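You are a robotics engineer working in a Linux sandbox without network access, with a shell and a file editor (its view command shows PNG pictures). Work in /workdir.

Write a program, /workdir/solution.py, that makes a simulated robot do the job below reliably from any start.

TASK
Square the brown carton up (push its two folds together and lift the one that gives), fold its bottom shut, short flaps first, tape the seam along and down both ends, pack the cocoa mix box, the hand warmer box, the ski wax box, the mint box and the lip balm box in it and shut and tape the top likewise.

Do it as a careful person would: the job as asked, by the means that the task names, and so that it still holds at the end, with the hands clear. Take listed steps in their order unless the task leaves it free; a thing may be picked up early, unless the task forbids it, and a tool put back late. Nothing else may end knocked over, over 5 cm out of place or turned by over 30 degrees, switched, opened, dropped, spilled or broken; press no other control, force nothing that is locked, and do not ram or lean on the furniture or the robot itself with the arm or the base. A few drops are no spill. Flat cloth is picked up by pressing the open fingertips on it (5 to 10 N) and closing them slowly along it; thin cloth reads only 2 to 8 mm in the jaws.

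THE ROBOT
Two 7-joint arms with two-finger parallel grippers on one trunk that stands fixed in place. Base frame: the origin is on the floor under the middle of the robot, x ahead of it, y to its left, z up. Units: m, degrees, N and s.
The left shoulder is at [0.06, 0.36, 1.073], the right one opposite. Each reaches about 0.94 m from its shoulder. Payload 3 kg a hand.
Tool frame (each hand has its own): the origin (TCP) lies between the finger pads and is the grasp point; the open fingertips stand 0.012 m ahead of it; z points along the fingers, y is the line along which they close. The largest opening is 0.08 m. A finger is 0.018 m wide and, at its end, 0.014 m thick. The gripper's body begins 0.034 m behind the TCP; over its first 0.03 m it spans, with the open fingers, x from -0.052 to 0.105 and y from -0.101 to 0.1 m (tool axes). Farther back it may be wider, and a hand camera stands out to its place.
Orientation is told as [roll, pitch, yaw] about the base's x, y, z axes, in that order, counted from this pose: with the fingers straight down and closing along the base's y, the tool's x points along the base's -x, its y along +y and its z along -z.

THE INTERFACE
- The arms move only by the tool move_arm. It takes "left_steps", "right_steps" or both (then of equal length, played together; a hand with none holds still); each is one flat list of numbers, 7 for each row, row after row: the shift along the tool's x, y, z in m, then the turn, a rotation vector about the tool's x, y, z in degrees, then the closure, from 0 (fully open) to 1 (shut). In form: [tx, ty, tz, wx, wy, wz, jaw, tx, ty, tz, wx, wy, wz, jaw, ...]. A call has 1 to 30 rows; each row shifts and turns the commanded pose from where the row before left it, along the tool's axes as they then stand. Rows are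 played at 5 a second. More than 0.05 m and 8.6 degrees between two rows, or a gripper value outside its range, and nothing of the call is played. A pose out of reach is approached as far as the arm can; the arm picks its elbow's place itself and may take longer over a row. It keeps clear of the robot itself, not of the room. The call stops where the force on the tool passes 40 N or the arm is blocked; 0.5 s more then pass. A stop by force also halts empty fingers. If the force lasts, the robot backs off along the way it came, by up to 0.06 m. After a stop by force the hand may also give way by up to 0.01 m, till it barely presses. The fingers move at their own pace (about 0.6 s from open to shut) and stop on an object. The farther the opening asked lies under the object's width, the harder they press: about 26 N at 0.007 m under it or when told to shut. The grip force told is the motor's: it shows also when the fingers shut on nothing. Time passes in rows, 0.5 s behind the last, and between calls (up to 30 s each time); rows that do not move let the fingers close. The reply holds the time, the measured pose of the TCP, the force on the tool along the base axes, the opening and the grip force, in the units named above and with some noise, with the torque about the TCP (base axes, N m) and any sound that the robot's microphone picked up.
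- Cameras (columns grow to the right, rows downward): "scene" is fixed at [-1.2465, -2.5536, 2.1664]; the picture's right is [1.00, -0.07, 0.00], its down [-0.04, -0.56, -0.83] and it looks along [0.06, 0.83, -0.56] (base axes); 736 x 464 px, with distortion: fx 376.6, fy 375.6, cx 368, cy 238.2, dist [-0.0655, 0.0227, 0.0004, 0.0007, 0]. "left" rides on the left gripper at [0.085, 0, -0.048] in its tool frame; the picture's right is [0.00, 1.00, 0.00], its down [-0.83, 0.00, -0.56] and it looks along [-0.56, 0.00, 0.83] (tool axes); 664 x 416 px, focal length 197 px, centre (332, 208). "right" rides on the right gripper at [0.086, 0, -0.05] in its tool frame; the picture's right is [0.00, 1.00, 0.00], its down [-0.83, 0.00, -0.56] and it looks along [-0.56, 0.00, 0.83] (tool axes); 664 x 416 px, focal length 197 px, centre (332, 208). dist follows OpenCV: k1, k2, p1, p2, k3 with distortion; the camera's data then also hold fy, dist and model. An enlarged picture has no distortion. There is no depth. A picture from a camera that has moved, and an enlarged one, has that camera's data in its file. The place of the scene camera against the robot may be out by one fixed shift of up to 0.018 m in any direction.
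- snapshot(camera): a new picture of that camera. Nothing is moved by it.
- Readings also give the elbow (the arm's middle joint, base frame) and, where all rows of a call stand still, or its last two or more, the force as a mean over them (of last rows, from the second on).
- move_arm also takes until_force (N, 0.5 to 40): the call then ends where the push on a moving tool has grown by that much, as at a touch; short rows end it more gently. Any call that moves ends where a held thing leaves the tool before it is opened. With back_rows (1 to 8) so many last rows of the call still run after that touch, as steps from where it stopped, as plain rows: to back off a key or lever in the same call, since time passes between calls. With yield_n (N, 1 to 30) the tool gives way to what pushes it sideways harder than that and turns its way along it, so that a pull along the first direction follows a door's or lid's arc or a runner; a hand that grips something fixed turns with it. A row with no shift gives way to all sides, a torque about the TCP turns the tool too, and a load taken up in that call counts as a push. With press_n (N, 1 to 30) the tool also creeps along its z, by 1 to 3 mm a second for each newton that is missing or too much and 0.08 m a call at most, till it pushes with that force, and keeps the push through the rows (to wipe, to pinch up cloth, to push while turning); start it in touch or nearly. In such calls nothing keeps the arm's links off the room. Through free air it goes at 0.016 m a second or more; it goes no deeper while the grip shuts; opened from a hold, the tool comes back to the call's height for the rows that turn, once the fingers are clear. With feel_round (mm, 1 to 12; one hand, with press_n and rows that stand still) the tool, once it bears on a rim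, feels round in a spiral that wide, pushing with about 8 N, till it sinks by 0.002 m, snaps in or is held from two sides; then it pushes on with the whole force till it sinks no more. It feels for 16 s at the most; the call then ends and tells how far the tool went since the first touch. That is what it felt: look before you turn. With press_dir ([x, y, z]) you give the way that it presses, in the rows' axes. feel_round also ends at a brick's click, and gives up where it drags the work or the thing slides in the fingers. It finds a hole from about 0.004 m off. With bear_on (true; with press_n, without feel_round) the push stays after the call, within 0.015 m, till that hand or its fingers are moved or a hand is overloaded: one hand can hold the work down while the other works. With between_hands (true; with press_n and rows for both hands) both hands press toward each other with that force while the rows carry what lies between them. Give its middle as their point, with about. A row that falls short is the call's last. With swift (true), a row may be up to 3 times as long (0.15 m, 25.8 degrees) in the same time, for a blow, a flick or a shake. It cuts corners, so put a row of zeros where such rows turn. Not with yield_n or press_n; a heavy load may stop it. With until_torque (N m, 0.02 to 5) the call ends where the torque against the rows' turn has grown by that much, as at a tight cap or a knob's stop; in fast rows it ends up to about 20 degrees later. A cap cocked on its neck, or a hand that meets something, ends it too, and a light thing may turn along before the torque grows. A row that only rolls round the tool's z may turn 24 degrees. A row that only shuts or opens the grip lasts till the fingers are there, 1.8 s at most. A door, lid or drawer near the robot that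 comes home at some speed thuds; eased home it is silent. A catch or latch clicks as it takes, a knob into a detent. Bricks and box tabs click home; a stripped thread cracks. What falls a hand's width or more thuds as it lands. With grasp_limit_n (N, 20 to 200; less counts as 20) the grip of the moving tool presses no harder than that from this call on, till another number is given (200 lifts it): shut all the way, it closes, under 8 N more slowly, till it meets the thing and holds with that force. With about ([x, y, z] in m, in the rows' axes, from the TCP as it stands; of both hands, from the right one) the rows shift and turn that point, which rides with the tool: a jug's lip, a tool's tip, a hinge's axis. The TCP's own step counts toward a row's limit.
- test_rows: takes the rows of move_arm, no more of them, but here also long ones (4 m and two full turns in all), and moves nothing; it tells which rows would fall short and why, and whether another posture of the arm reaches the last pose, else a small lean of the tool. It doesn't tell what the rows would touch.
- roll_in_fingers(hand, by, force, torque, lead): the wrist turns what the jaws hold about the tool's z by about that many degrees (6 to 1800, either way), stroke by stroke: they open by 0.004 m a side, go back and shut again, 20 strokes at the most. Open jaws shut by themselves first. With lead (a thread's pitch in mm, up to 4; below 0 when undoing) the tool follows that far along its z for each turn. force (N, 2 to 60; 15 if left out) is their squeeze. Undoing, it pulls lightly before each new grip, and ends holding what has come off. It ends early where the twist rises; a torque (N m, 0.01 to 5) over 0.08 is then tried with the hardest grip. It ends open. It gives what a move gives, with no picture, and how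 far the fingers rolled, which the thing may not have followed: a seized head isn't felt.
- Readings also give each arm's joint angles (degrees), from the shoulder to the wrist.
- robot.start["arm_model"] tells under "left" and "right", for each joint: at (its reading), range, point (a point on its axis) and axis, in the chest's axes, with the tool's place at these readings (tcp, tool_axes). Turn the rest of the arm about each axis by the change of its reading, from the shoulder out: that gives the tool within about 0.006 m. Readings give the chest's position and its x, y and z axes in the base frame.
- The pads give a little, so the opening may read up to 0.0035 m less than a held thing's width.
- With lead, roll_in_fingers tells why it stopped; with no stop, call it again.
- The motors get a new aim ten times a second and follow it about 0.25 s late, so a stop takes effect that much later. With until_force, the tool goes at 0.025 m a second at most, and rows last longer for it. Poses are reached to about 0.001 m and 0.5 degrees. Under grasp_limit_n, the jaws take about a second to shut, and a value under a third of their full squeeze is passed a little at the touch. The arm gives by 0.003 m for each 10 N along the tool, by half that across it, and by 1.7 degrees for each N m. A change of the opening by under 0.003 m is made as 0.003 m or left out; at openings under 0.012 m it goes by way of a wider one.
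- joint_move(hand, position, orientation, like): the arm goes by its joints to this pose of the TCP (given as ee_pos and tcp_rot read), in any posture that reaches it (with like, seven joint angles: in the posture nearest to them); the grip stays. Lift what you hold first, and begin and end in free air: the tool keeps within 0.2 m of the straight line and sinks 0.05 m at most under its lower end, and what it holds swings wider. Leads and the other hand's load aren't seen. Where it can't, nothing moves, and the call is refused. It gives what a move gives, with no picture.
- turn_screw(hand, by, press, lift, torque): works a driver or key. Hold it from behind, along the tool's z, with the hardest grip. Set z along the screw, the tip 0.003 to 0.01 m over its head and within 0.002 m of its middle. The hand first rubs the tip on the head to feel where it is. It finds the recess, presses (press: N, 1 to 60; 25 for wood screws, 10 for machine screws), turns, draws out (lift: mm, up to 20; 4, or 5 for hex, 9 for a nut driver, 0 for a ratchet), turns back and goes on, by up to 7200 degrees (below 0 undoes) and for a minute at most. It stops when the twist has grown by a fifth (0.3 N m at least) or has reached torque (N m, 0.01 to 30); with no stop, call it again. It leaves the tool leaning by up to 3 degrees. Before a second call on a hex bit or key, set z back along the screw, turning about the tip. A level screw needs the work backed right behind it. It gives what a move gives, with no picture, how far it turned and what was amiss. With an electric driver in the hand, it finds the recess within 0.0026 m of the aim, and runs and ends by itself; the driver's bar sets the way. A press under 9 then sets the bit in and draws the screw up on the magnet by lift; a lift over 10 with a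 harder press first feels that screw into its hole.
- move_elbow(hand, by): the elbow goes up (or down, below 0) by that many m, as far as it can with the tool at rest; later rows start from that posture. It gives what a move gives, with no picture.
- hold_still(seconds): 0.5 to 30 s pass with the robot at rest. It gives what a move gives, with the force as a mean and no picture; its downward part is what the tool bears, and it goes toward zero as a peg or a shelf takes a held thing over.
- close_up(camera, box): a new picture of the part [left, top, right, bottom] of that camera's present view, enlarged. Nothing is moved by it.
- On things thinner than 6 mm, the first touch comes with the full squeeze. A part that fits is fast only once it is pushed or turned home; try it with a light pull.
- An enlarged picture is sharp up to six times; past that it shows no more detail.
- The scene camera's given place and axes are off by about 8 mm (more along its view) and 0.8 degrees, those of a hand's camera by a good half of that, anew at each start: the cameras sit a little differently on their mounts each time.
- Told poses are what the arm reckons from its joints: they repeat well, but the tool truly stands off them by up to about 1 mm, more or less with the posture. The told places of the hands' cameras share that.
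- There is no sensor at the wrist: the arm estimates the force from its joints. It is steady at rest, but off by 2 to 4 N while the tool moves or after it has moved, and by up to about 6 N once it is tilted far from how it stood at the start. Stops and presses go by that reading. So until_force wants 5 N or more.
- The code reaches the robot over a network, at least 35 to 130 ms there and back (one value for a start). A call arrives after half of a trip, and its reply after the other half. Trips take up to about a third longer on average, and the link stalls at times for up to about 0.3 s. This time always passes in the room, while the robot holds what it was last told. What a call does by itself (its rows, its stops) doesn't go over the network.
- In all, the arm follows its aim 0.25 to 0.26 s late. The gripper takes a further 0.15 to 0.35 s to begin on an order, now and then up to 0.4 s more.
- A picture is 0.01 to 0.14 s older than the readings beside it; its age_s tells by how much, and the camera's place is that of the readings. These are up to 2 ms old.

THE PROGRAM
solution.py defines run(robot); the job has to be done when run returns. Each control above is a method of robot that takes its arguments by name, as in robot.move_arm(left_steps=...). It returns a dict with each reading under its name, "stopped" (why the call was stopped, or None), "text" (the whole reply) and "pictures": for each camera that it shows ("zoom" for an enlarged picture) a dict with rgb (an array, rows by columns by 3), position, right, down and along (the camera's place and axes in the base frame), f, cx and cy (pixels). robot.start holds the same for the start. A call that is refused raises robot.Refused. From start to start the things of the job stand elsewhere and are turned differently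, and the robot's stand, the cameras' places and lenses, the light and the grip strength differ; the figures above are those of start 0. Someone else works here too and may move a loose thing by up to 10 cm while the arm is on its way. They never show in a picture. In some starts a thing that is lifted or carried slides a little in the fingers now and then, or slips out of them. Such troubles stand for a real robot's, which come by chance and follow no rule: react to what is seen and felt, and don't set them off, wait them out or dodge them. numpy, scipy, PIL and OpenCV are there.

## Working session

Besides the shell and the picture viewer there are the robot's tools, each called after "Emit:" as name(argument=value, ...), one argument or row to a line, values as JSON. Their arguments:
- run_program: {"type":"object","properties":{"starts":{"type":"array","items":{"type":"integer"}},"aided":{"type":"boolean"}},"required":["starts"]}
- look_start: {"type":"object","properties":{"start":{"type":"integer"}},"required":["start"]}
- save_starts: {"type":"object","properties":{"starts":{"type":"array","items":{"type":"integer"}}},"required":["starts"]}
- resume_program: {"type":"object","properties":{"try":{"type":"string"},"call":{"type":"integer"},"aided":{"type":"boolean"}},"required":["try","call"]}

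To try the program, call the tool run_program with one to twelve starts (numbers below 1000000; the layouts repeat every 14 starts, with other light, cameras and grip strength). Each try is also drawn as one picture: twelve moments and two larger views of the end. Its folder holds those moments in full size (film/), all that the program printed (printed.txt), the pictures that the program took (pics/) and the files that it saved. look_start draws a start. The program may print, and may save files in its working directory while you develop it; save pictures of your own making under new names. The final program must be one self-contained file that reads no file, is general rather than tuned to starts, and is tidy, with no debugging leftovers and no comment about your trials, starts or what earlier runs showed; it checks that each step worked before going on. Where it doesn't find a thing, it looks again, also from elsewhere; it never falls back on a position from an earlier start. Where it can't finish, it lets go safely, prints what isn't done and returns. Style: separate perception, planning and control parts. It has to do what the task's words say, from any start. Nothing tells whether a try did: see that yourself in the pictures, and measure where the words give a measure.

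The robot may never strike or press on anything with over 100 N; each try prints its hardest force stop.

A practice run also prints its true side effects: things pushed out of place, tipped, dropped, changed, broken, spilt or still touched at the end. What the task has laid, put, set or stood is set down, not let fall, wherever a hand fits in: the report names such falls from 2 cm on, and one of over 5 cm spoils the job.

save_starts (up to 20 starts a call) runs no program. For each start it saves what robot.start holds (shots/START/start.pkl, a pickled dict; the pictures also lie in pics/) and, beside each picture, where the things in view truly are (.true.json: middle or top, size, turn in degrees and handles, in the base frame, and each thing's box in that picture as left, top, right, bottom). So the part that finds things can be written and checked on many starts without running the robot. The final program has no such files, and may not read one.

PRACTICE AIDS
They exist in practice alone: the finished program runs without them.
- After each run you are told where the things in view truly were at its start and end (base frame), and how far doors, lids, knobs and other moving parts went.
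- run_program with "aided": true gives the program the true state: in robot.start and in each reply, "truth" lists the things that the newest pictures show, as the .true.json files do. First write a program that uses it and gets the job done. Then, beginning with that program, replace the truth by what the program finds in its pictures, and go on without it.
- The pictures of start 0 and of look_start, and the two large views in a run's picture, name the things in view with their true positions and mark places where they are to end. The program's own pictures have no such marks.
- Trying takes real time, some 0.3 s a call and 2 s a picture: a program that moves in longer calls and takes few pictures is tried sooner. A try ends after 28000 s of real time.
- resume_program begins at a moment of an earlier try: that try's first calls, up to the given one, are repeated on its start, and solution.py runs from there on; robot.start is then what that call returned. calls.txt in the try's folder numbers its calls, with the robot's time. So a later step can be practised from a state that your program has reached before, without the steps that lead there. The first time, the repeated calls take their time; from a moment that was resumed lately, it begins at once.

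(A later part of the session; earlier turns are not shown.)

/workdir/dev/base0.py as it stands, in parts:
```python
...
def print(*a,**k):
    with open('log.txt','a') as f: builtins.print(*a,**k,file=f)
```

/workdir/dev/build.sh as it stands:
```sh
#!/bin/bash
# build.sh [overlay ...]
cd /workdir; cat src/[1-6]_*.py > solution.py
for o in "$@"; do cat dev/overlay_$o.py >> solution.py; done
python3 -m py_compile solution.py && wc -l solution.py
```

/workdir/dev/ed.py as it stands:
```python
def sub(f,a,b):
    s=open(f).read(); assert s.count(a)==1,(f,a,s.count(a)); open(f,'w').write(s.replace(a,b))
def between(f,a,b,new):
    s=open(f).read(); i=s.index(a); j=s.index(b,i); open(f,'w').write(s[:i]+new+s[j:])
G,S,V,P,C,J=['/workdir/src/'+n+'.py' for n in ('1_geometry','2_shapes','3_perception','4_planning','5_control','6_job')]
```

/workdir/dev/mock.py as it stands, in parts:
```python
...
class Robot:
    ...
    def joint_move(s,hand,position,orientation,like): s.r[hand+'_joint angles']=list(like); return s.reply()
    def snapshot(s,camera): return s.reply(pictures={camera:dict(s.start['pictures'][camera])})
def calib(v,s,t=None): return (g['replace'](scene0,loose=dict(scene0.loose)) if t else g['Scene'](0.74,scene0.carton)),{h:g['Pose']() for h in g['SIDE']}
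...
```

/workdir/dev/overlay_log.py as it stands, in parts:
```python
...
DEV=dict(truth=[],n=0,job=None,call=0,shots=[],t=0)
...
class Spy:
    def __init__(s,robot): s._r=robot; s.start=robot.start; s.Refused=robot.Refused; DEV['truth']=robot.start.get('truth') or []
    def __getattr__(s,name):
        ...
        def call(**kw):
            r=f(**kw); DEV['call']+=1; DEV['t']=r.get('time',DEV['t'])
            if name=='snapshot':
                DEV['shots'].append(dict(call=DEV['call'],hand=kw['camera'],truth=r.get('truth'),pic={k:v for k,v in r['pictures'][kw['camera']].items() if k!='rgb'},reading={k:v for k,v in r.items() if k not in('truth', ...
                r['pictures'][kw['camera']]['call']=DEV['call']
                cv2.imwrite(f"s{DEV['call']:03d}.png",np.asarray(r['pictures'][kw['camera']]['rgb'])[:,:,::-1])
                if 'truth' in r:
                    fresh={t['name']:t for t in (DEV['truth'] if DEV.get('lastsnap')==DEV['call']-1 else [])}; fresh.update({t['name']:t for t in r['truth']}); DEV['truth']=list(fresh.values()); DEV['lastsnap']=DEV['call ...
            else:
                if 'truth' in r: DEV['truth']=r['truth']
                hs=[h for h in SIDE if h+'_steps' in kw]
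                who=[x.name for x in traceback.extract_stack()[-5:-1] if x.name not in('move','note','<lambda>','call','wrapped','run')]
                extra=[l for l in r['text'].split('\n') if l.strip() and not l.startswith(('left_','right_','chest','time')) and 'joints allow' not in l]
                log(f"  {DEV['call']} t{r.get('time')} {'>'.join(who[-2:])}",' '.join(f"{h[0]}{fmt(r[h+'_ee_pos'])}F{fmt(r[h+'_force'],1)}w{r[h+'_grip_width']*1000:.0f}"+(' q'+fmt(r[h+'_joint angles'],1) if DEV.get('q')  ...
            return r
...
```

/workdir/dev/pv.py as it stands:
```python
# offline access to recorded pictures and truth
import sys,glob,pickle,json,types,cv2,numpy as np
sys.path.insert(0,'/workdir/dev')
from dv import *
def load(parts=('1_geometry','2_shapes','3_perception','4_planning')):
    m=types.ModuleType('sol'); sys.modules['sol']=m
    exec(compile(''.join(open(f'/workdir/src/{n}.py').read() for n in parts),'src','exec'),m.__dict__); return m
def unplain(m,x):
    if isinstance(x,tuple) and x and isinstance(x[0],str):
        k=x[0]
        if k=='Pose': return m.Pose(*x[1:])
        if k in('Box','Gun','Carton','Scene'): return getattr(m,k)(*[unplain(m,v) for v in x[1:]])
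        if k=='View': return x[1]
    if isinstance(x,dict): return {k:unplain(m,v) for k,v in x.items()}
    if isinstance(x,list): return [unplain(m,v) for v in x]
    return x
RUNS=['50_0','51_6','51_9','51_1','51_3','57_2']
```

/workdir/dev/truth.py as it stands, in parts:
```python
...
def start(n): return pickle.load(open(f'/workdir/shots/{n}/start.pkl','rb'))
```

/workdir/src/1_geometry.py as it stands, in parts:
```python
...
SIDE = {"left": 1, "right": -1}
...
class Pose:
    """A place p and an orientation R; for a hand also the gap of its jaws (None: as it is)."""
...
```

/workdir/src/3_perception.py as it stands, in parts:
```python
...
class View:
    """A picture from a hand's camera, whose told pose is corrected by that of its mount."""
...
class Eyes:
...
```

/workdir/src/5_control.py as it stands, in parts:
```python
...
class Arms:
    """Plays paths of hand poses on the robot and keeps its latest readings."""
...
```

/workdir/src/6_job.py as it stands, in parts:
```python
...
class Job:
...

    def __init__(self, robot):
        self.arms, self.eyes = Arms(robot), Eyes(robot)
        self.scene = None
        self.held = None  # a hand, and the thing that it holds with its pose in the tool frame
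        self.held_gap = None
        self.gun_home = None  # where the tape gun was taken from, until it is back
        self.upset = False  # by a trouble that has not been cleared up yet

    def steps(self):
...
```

```bash
cd /workdir && python3 -c "
import pickle
d=pickle.load(open('runs/059_start3/dev.pkl','rb'))
print(d['shots'][0]['reading']); print(d['shots'][0]['pic'])
d=pickle.load(open('runs/057_start3/dev.pkl','rb'))
print(d['shots'][0]['reading'].keys())
"; grep -n "reading" dev/pt.py | head; grep -n "def hand_pose" -A6 src/2_shapes.py
```

```text
{'stopped': None, 'taken': ''}
{'position': array([0.5146, 0.1808, 1.1218]), 'right': array([5.0e-04, 1.0e+00, 1.1e-03]), 'down': array([ 0.8271, -0.001 ,  0.562 ]), 'along': array([ 5.620e-01,  6.000e-04, -8.271e-01]), 'f': 197.0, 'cx': 332.0, 'cy': 208.0, 'age_s': 0.076}
dict_keys(['stopped', 'time', 'left_ee_pos', 'left_tcp_rot', 'left_force', 'left_ft_torque', 'left_grip_width', 'left_grasp_force', 'left_joint angles', 'left_elbow', 'right_ee_pos', 'right_tcp_rot', 'right_force', 'right_ft_torque', 'right_grip_width', 'right_grasp_force', 'right_joint angles', 'right_elbow', 'chest position', 'chest axes', "left joints allow a turn about the tool's z of", "right joints allow a turn about the tool's z of"])
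7:    p,s=shot(r,call); v=View(s['hand'],p,s['reading'],(mounts or MOUNTS.get(r) or {}).get(s['hand'],Pose())); v.rgb=p['rgb']; v.call=call; return v
62:def hand_pose(reading, hand):
63-    angles = Rotation.from_euler("xyz", reading[hand + "_tcp_rot"], degrees=True)
64-    return Pose(reading[hand + "_ee_pos"], angles.as_matrix() @ DOWN,
65-                min(reading[hand + "_grip_width"], FULL_GAP))
66-
67-
68-def hand_points(pose):
```

```bash
cd /workdir && python3 - <<'E'
import sys; sys.path.insert(0,'dev')
from ed import *
sub(V,'''    def __init__(self, robot):
        self.robot = robot
        self.mounts = {hand: Pose() for hand in SIDE}

    def look(self, *hands):
        replies = {hand: self.robot.snapshot(camera=hand) for hand in hands}
        return [View(hand, reply["pictures"][hand], reply, self.mounts[hand])
                for hand, reply in replies.items()]''','''    def __init__(self, robot, arms):
        self.robot, self.arms = robot, arms
        self.mounts = {hand: Pose() for hand in SIDE}

    def look(self, *hands):
        return [View(hand, self.robot.snapshot(camera=hand)["pictures"][hand],
                     self.arms.reading, self.mounts[hand]) for hand in hands]''')
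sub(J,'''        self.arms, self.eyes = Arms(robot), Eyes(robot)
''','''        self.arms = Arms(robot)
        self.eyes = Eyes(robot, self.arms)
''')
s=open('dev/overlay_log.py').read()
s=s.replace("reading={k:v for k,v in r.items() if k not in('truth','pictures','arm_model','text')}","reading={k:v for k,v in DEV['job'].arms.reading.items() if k not in('truth','pictures','arm_model','text')}")
open('dev/overlay_log.py','w').write(s)
s=open('dev/mock.py').read()
s=s.replace("return s.reply(pictures={camera:dict(s.start['pictures'][camera])})","return dict(stopped=None,text='',pictures={camera:dict(s.start['pictures'][camera])})")
open('dev/mock.py','w').write(s)
E
dev/build.sh log check && python3 dev/mock.py
```

```text
2103 solution.py
  364 t0.0 park>travel r[560,-400,1080]F[0,0,0]w80  heard: rip, rip, rip, rip
  365 t0.0 unwind>unwind r[560,-400,1080]F[0,0,0]w80 q[0,0,0,120,0,60,0]  heard: rip, rip, rip, rip
  366 t0.0 park>travel l[560,280,1080]F[0,0,0]w80 r[560,-400,1080]F[0,0,0]w80  heard: rip, rip, rip, rip
END call 366 t 0.0 real 25 cpu 25
mock done
```

```bash
cd /workdir && cat src/2_shapes.py
```

```text
# ======================================================================================
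# Shapes: the hand and the things of the job
# ======================================================================================

FULL_GAP = 0.08
TIP = 0.012  # the fingertips stand this far ahead of the TCP
FINGER_HALF = 0.009
PALM = [  # the hand's body, rear block, camera, its bracket and the wrist; with a point spacing
    (Block.spanning((-0.02, 0.02), (-0.102, 0.102), (-0.1, -0.034)), 0.011),
    (Block.spanning((-0.055, -0.02), (-0.016, 0.016), (-0.083, -0.047)), 0.012),
    (Block(Pose((0.0935, 0, -0.0688), turn(-25 * Y)), (0.028, 0.044, 0.025)), 0.012),
    (Block.spanning((0.02, 0.08), (-0.016, 0.016), (-0.09, -0.064)), 0.016),
    (Block.spanning((-0.05, 0.05), (-0.055, 0.055), (-0.26, -0.11)), 0.04)]

CARD = 0.004
INNER_LENGTH, INNER_WIDTH = 0.2195, 0.1505
LONG_HINGE, SHORT_HINGE = 0.0505, 0.047  # from the carton's middle, along its tube
FLAP = 0.076
FLAT_SKEW = 88.0
LEFT, RIGHT, FAR, NEAR = range(4)  # the flaps of the upper end of a standing carton
LONG_FLAPS, SHORT_FLAPS = [LEFT, RIGHT], [FAR, NEAR]

GOODS = {  # in packing order
    "cocoa mix box": ("blue", (0.105, 0.052, 0.036)),
    "hand warmer box": ("orange", (0.100, 0.052, 0.036)),
    "ski wax box": ("yellow", (0.095, 0.045, 0.028)),
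    "mint box": ("green", (0.080, 0.046, 0.024)),
    "lip balm box": ("red", (0.075, 0.040, 0.022)),
}

GUN_AXIS_HEIGHT = 0.029  # of the gun's middle plane when it lies on the table
ROLLER_RADIUS = 0.012
ROLL = [Block(level(-0.106, 0.0595, 0, yaw), (0.106, 0.0211, 0.048))  # bars that make up a disc
        for yaw in np.arange(0, 180, 22.5)]
HANDLE = Block.spanning((-0.295, -0.163), (0.0215, 0.0435), (-0.015, 0.015))
GUN_HEAD = Block.spanning((-0.165, 0.012), (-0.012, 0.113), (-0.029, 0.029))


def finger_points(gap):
    """Points along the edges of both fingers, in the tool frame."""
    points = []
    for back in np.linspace(0, 0.046, 13):
        thickness = np.interp(back, [0.015, 0.032], [0.0145, 0.0265])
        half = FINGER_HALF + back / 30
        points += [(x * half, y * (gap / 2 + outer), TIP - back)
                   for x, y, outer in product((-1, 1), (-1, 1), (0, thickness))]
    return np.array(points)


@lru_cache(maxsize=None)
def palm_points():
    return np.vstack([block.surface(spacing) for block, spacing in PALM])


def hand_blocks(pose):
    fingers = [Block.spanning((-half, half), side * (pose.gap / 2 + np.array(across)), along)
               for side in (1, -1) for half, across, along in (
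                   (0.01, (-0.001, 0.017), (-0.008, TIP + 0.001)), (0.012, (0, 0.03), (-0.04, -0.008)))]
    return [block.placed(pose) for block in fingers + [block for block, _ in PALM]]


def hand_pose(reading, hand):
    angles = Rotation.from_euler("xyz", reading[hand + "_tcp_rot"], degrees=True)
    return Pose(reading[hand + "_ee_pos"], angles.as_matrix() @ DOWN,
                min(reading[hand + "_grip_width"], FULL_GAP))


def hand_points(pose):
    return pose @ np.vstack([finger_points(pose.gap), palm_points()])


@dataclass(frozen=True)
class Box:
    """One of the goods. Its pose is that of its middle, with x along its length."""
    name: str
    pose: Pose

    @property
    def size(self):
        return np.array(GOODS[self.name][1])

    def lies_flat(self):
        return abs(self.pose.R[2, 2]) > cos(8)

    def upright(self):
        """Its pose if it lay quite flat, with z up."""
        return level(*self.pose.p, self.pose.yaw)

    def blocks(self):
        return [Block(self.pose, self.size)]

    def parts(self):
        return [(GOODS[self.name][0], self.blocks()[0])]


@dataclass(frozen=True)
class Gun:
    """The tape gun. Its pose is that of its roller, with x pointing away from the handle."""
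    pose: Pose
    name = "tape gun"

    def blocks(self):
        return [HANDLE.placed(self.pose), GUN_HEAD.placed(self.pose)]

    def parts(self):
        return [("red", HANDLE.placed(self.pose)), *(("tape", bar.placed(self.pose)) for bar in ROLL)]


@dataclass(frozen=True)
class Carton:
    """The carton. Its pose lies on the table under its middle, x pointing off the robot.

    It is "flat", "lying" on a short wall with its tube along x, or "standing" with its long
    walls along x. Flaps are 0 in line with their wall and 90 when shut; the first four are
    those of the upper (or farther) end.
    """
    pose: Pose
    stance: str
    skew: float = 0.0
    flaps: np.ndarray = field(default_factory=lambda: np.zeros(8))
    name = "carton"

    @cached_property
    def _panels(self):
        """The long walls, the short walls and the flaps, about the middle."""
        leaning = turn(self.skew * X) @ Z
        long, short, tube = {"flat": (Y, leaning, X), "lying": (leaning, Y, X),
                             "standing": (X, turn(self.skew * Z) @ Y, Z)}[self.stance]
        pairs = ((long, INNER_LENGTH, short, INNER_WIDTH, LONG_HINGE),
                 (short, INNER_WIDTH, long, INNER_LENGTH, SHORT_HINGE))
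        walls, flaps = [], [None] * 8
        for index, (pair, side) in enumerate(product(pairs, (1, -1))):
            run, length, other, spacing, hinge = pair
            out = side * unit(other - run * (other @ run))
            middle = side * other * spacing / 2 + out * CARD / 2
            walls.append(Block(Pose(middle, np.column_stack([run, out, tube])),
                               (length, CARD, 2 * hinge)))
            for number, end in ((index, tube), (index + 4, -tube)):
                along = end * cos(self.flaps[number]) - out * sin(self.flaps[number])
                axes = np.column_stack([run, np.cross(along, run), along])
                flaps[number] = Block(Pose(middle + end * hinge + along * FLAP / 2, axes),
                                      (length - CARD, CARD, FLAP))
        return walls + flaps

    @cached_property
    def middle(self):
        return self.pose + Z * -min(panel.corners()[:, 2].min() for panel in self._panels)

    def blocks(self):
        return [panel.placed(self.middle) for panel in self._panels]

    def parts(self):
        return [("brown", block) for block in self.blocks()]

    def is_open(self):
        """Whether it stands on a shut end, ready to be packed."""
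        return self.stance == "standing" and self.flaps[4:].min() > 45

    def bent(self, numbers, angles):
        flaps = self.flaps.copy()
        flaps[numbers] = angles
        return replace(self, flaps=flaps)


@dataclass
class Scene:
    """What is known of the table and of the things on it."""
    table: float
    carton: Carton = None
    gun: Gun = None
    loose: dict = field(default_factory=dict)  # the boxes on the table, by name
    packed: dict = field(default_factory=dict)  # those in the carton, in its frame
    instead: list = field(default_factory=list)  # other shapes that the carton may be in
    missed: list = field(default_factory=list)  # hand poses that have proved out of reach

    def blocks(self, without=()):
        things = [self.carton, self.gun, *self.loose.values(),
                  *(Box(name, self.carton.pose @ box.pose) for name, box in self.packed.items())]
        return [block for thing in things if thing and thing.name not in without
                for block in thing.blocks()]
```

Emit:
run_program(
  starts=[3,1],
  aided=true,
)

```text
start 3: the program ran to its end; ended at 706 s after 332 calls; force stops 0; side effects: none; picture: runs/060_start3/film.png
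truly, at the start (base frame, m): brown carton middle [0.679, 0.067, 0.742], turned -81.0 degrees; cocoa mix box middle [0.898, 0.119, 0.758], turned 177.0 degrees; brown carton inside top [0.635, 0.06, 0.818], turned -81.0 degrees; hand warmer box middle [0.858, 0.254, 0.758], turned 3.0 degrees; ski wax box middle [0.712, 0.27, 0.754], turned 112.0 degrees; mint box middle [0.772, -0.265, 0.752], turned 131.0 degrees; lip balm box middle [0.588, -0.274, 0.751], turned -33.0 degrees; brown carton back bottom flap middle [0.615, -0.095, 0.751], turned to 0.0 degrees (shut 90.0, open 0.0); brown carton back wall middle [0.703, -0.081, 0.751], turned to 178.0 degrees (shut 90.0, open 0.0); brown carton left bottom flap middle [0.59, 0.088, 0.748], turned to 0.0 degrees (shut 90.0, open 0.0); brown carton left wall middle [0.673, 0.102, 0.748], turned to 2.0 degrees (shut 90.0, open 0.0); brown carton front bottom flap middle [0.591, 0.053, 0.742], turned to 0.0 degrees (shut 90.0, open 0.0); brown carton back top flap middle [0.791, -0.066, 0.751], turned to 0.0 degrees (shut 90.0, open 0.0); red tape gun middle [0.743, -0.401, 0.769], turned 2.0 degrees; brown carton left top flap middle [0.757, 0.116, 0.748], turned to 0.0 degrees (shut 90.0, open 0.0); brown carton front top flap middle [0.767, 0.082, 0.742], turned to 0.0 degrees (shut 90.0, open 0.0)
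truly, at the end (base frame, m): brown carton middle [0.674, 0.011, 0.866], turned 165.0 degrees; cocoa mix box middle [0.898, 0.119, 0.758], turned 177.0 degrees; brown carton inside top [0.653, -0.063, 0.911], turned 165.0 degrees; hand warmer box middle [0.858, 0.254, 0.758], turned 3.0 degrees; ski wax box middle [0.712, 0.27, 0.754], turned 112.0 degrees; mint box middle [0.665, -0.504, 0.752], turned -120.0 degrees; lip balm box middle [0.59, -0.278, 0.751], turned 90.0 degrees; brown carton back bottom flap middle [0.643, -0.1, 0.919], turned to 87.1 degrees (shut 90.0, open 0.0); brown carton front bottom flap middle [0.664, -0.025, 0.919], turned to 87.3 degrees (shut 90.0, open 0.0); brown carton right bottom flap middle [0.582, -0.043, 0.914], turned to 89.5 degrees (shut 90.0, open 0.0); brown carton back wall middle [0.633, -0.137, 0.866], turned to 90.1 degrees (shut 90.0, open 0.0); brown carton right wall middle [0.545, -0.033, 0.866], turned to 89.9 degrees (shut 90.0, open 0.0); brown carton back top flap middle [0.633, -0.136, 0.778], turned to 2.1 degrees (shut 90.0, open 0.0); brown carton front top flap middle [0.674, 0.012, 0.778], turned to -0.6 degrees (shut 90.0, open 0.0); brown carton right top flap middle [0.546, -0.033, 0.782], turned to 0.1 degrees (shut 90.0, open 0.0); red tape gun middle [0.689, -0.399, 0.769], turned 4.0 degrees
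truly, parts that move: brown carton back bottom flap turns from 90 (shut) to 0 (open) degrees: 0 at the start, -123 to 90.3 on the way, 87.1 at the end; brown carton back wall turns from 90 (shut) to 0 (open) degrees: 178 at the start, 45 to 178 on the way, 90.1 at the end; brown carton left bottom flap turns from 90 (shut) to 0 (open) degrees: 0 at the start, 0 to 102.7 on the way, 89.5 at the end; brown carton left wall turns from 90 (shut) to 0 (open) degrees: 2 at the start, 2 to 135 on the way, 89.9 at the end; brown carton front bottom flap turns from 90 (shut) to 0 (open) degrees: 0 at the start, -122.1 to 90.4 on the way, 87.3 at the end; brown carton back top flap turns from 90 (shut) to 0 (open) degrees: 0 at the start, -1.9 to 3 on the way, 2.1 at the end; brown carton left top flap turns from 90 (shut) to 0 (open) degrees: 0 at the start, 0 to 0 on the way, 0 at the end; brown carton front top flap turns from 90 (shut) to 0 (open) degrees: 0 at the start, -0.6 to 1.3 on the way, -0.6 at the end
Trying to tape the bottom: the right arm cannot reach a pose.
Trying to tape the bottom: the right arm cannot reach a pose.
Trying to tape the bottom: the tape was not heard to go on all the way.
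Trying to tape the bottom: the right arm cannot reach a pose.
Not done: tape the bottom; put the tape gun back from the bottom; tip the carton on its end; stand the carton upright; make room for packing; spread the long top flaps; pack the cocoa mix box; pack the hand warmer box; pack the ski wax box; pack the mint box; pack the lip balm box; fold the short top flaps; fold the long top flaps; tape the top; put the tape gun back from the top.

start 1: the program ran to its end; ended at 92 s after 43 calls; force stops 0; side effects: parcel balm is still touched; picture: runs/060_start1/film.png
truly, at the start (base frame, m): cocoa mix box middle [0.849, 0.264, 0.758], turned -6.0 degrees; brown carton inside top [0.669, -0.079, 0.818], turned -101.0 degrees; hand warmer box middle [0.692, 0.3, 0.758], turned -97.0 degrees; ski wax box middle [0.732, 0.169, 0.754], turned -167.0 degrees; mint box middle [0.666, -0.411, 0.752], turned -19.0 degrees; lip balm box middle [0.867, -0.255, 0.751], turned 98.0 degrees; brown carton back bottom flap middle [0.597, -0.218, 0.751], turned to 0.0 degrees (shut 90.0, open 0.0); brown carton back wall middle [0.685, -0.234, 0.751], turned to 178.0 degrees (shut 90.0, open 0.0); brown carton back top flap middle [0.772, -0.251, 0.751], turned to 0.0 degrees (shut 90.0, open 0.0); brown carton front bottom flap middle [0.625, -0.07, 0.742], turned to 0.0 degrees (shut 90.0, open 0.0); brown carton left bottom flap middle [0.636, -0.037, 0.748], turned to 0.0 degrees (shut 90.0, open 0.0); brown carton left wall middle [0.719, -0.052, 0.748], turned to 2.0 degrees (shut 90.0, open 0.0); brown carton front top flap middle [0.8, -0.103, 0.742], turned to 0.0 degrees (shut 90.0, open 0.0); brown carton left top flap middle [0.803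, -0.068, 0.748], turned to 0.0 degrees (shut 90.0, open 0.0); red tape gun middle [0.8, -0.545, 0.769], turned 3.0 degrees
truly, at the end (base frame, m): brown carton middle [0.713, -0.087, 0.742], turned -101.0 degrees; cocoa mix box middle [0.849, 0.264, 0.758], turned -6.0 degrees; brown carton inside top [0.669, -0.079, 0.818], turned -101.0 degrees; hand warmer box middle [0.692, 0.3, 0.758], turned -97.0 degrees; ski wax box middle [0.732, 0.169, 0.754], turned -167.0 degrees; mint box middle [0.666, -0.411, 0.752], turned -19.0 degrees; lip balm box middle [0.621, -0.481, 1.01], turned -10.0 degrees; red tape gun middle [0.8, -0.545, 0.769], turned 3.0 degrees; brown carton right bottom flap middle [0.595, -0.253, 0.744], turned to -0.0 degrees (shut 90.0, open 0.0); brown carton right wall middle [0.678, -0.269, 0.744], turned to 2.0 degrees (shut 90.0, open 0.0); brown carton back wall middle [0.685, -0.234, 0.751], turned to 178.0 degrees (shut 90.0, open 0.0); brown carton back bottom flap middle [0.597, -0.218, 0.751], turned to 0.0 degrees (shut 90.0, open 0.0); brown carton back top flap middle [0.772, -0.251, 0.751], turned to 0.0 degrees (shut 90.0, open 0.0)
truly, parts that move: brown carton back bottom flap turns from 90 (shut) to 0 (open) degrees: 0 at the start, 0 to 0 on the way, 0 at the end; brown carton back wall turns from 90 (shut) to 0 (open) degrees: 178 at the start, 178 to 178 on the way, 178 at the end; brown carton back top flap turns from 90 (shut) to 0 (open) degrees: 0 at the start, 0 to 0 on the way, 0 at the end; brown carton front bottom flap turns from 90 (shut) to 0 (open) degrees: 0 at the start, 0 to 0 on the way, 0 at the end; brown carton left bottom flap turns from 90 (shut) to 0 (open) degrees: 0 at the start, 0 to 0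 on the way, 0 at the end; brown carton left wall turns from 90 (shut) to 0 (open) degrees: 2 at the start, 2 to 2 on the way, 2 at the end; brown carton front top flap turns from 90 (shut) to 0 (open) degrees: 0 at the start, 0 to 0 on the way, 0 at the end; brown carton left top flap turns from 90 (shut) to 0 (open) degrees: 0 at the start, 0 to 0 on the way, 0 at the end
Trying to make room for the carton: there is no room for the lip balm box.
Trying to make room for the carton: there is no room for the lip balm box.
Trying to make room for the carton: there is no room for the lip balm box.
Trying to make room for the carton: there is no room for the lip balm box.
Trying to let go: there is no room for the lip balm box.
Trying to let go: there is no room for the lip balm box.
Trying to let go: there is no room for the lip balm box.
Trying to let go: there is no room for the lip balm box.
Not done: make room for the carton; square the carton up; stand the carton bottom up; spread the long bottom flaps; fold the short bottom flaps; fold the long bottom flaps; tape the bottom; put the tape gun back from the bottom; tip the carton on its end; stand the carton upright; make room for packing; spread the long top flaps; pack the cocoa mix box; pack the hand warmer box; pack the ski wax box; pack the mint box; pack the lip balm box; fold the short top flaps; fold the long top flaps; tape the top; put the tape gun back from the top.
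```

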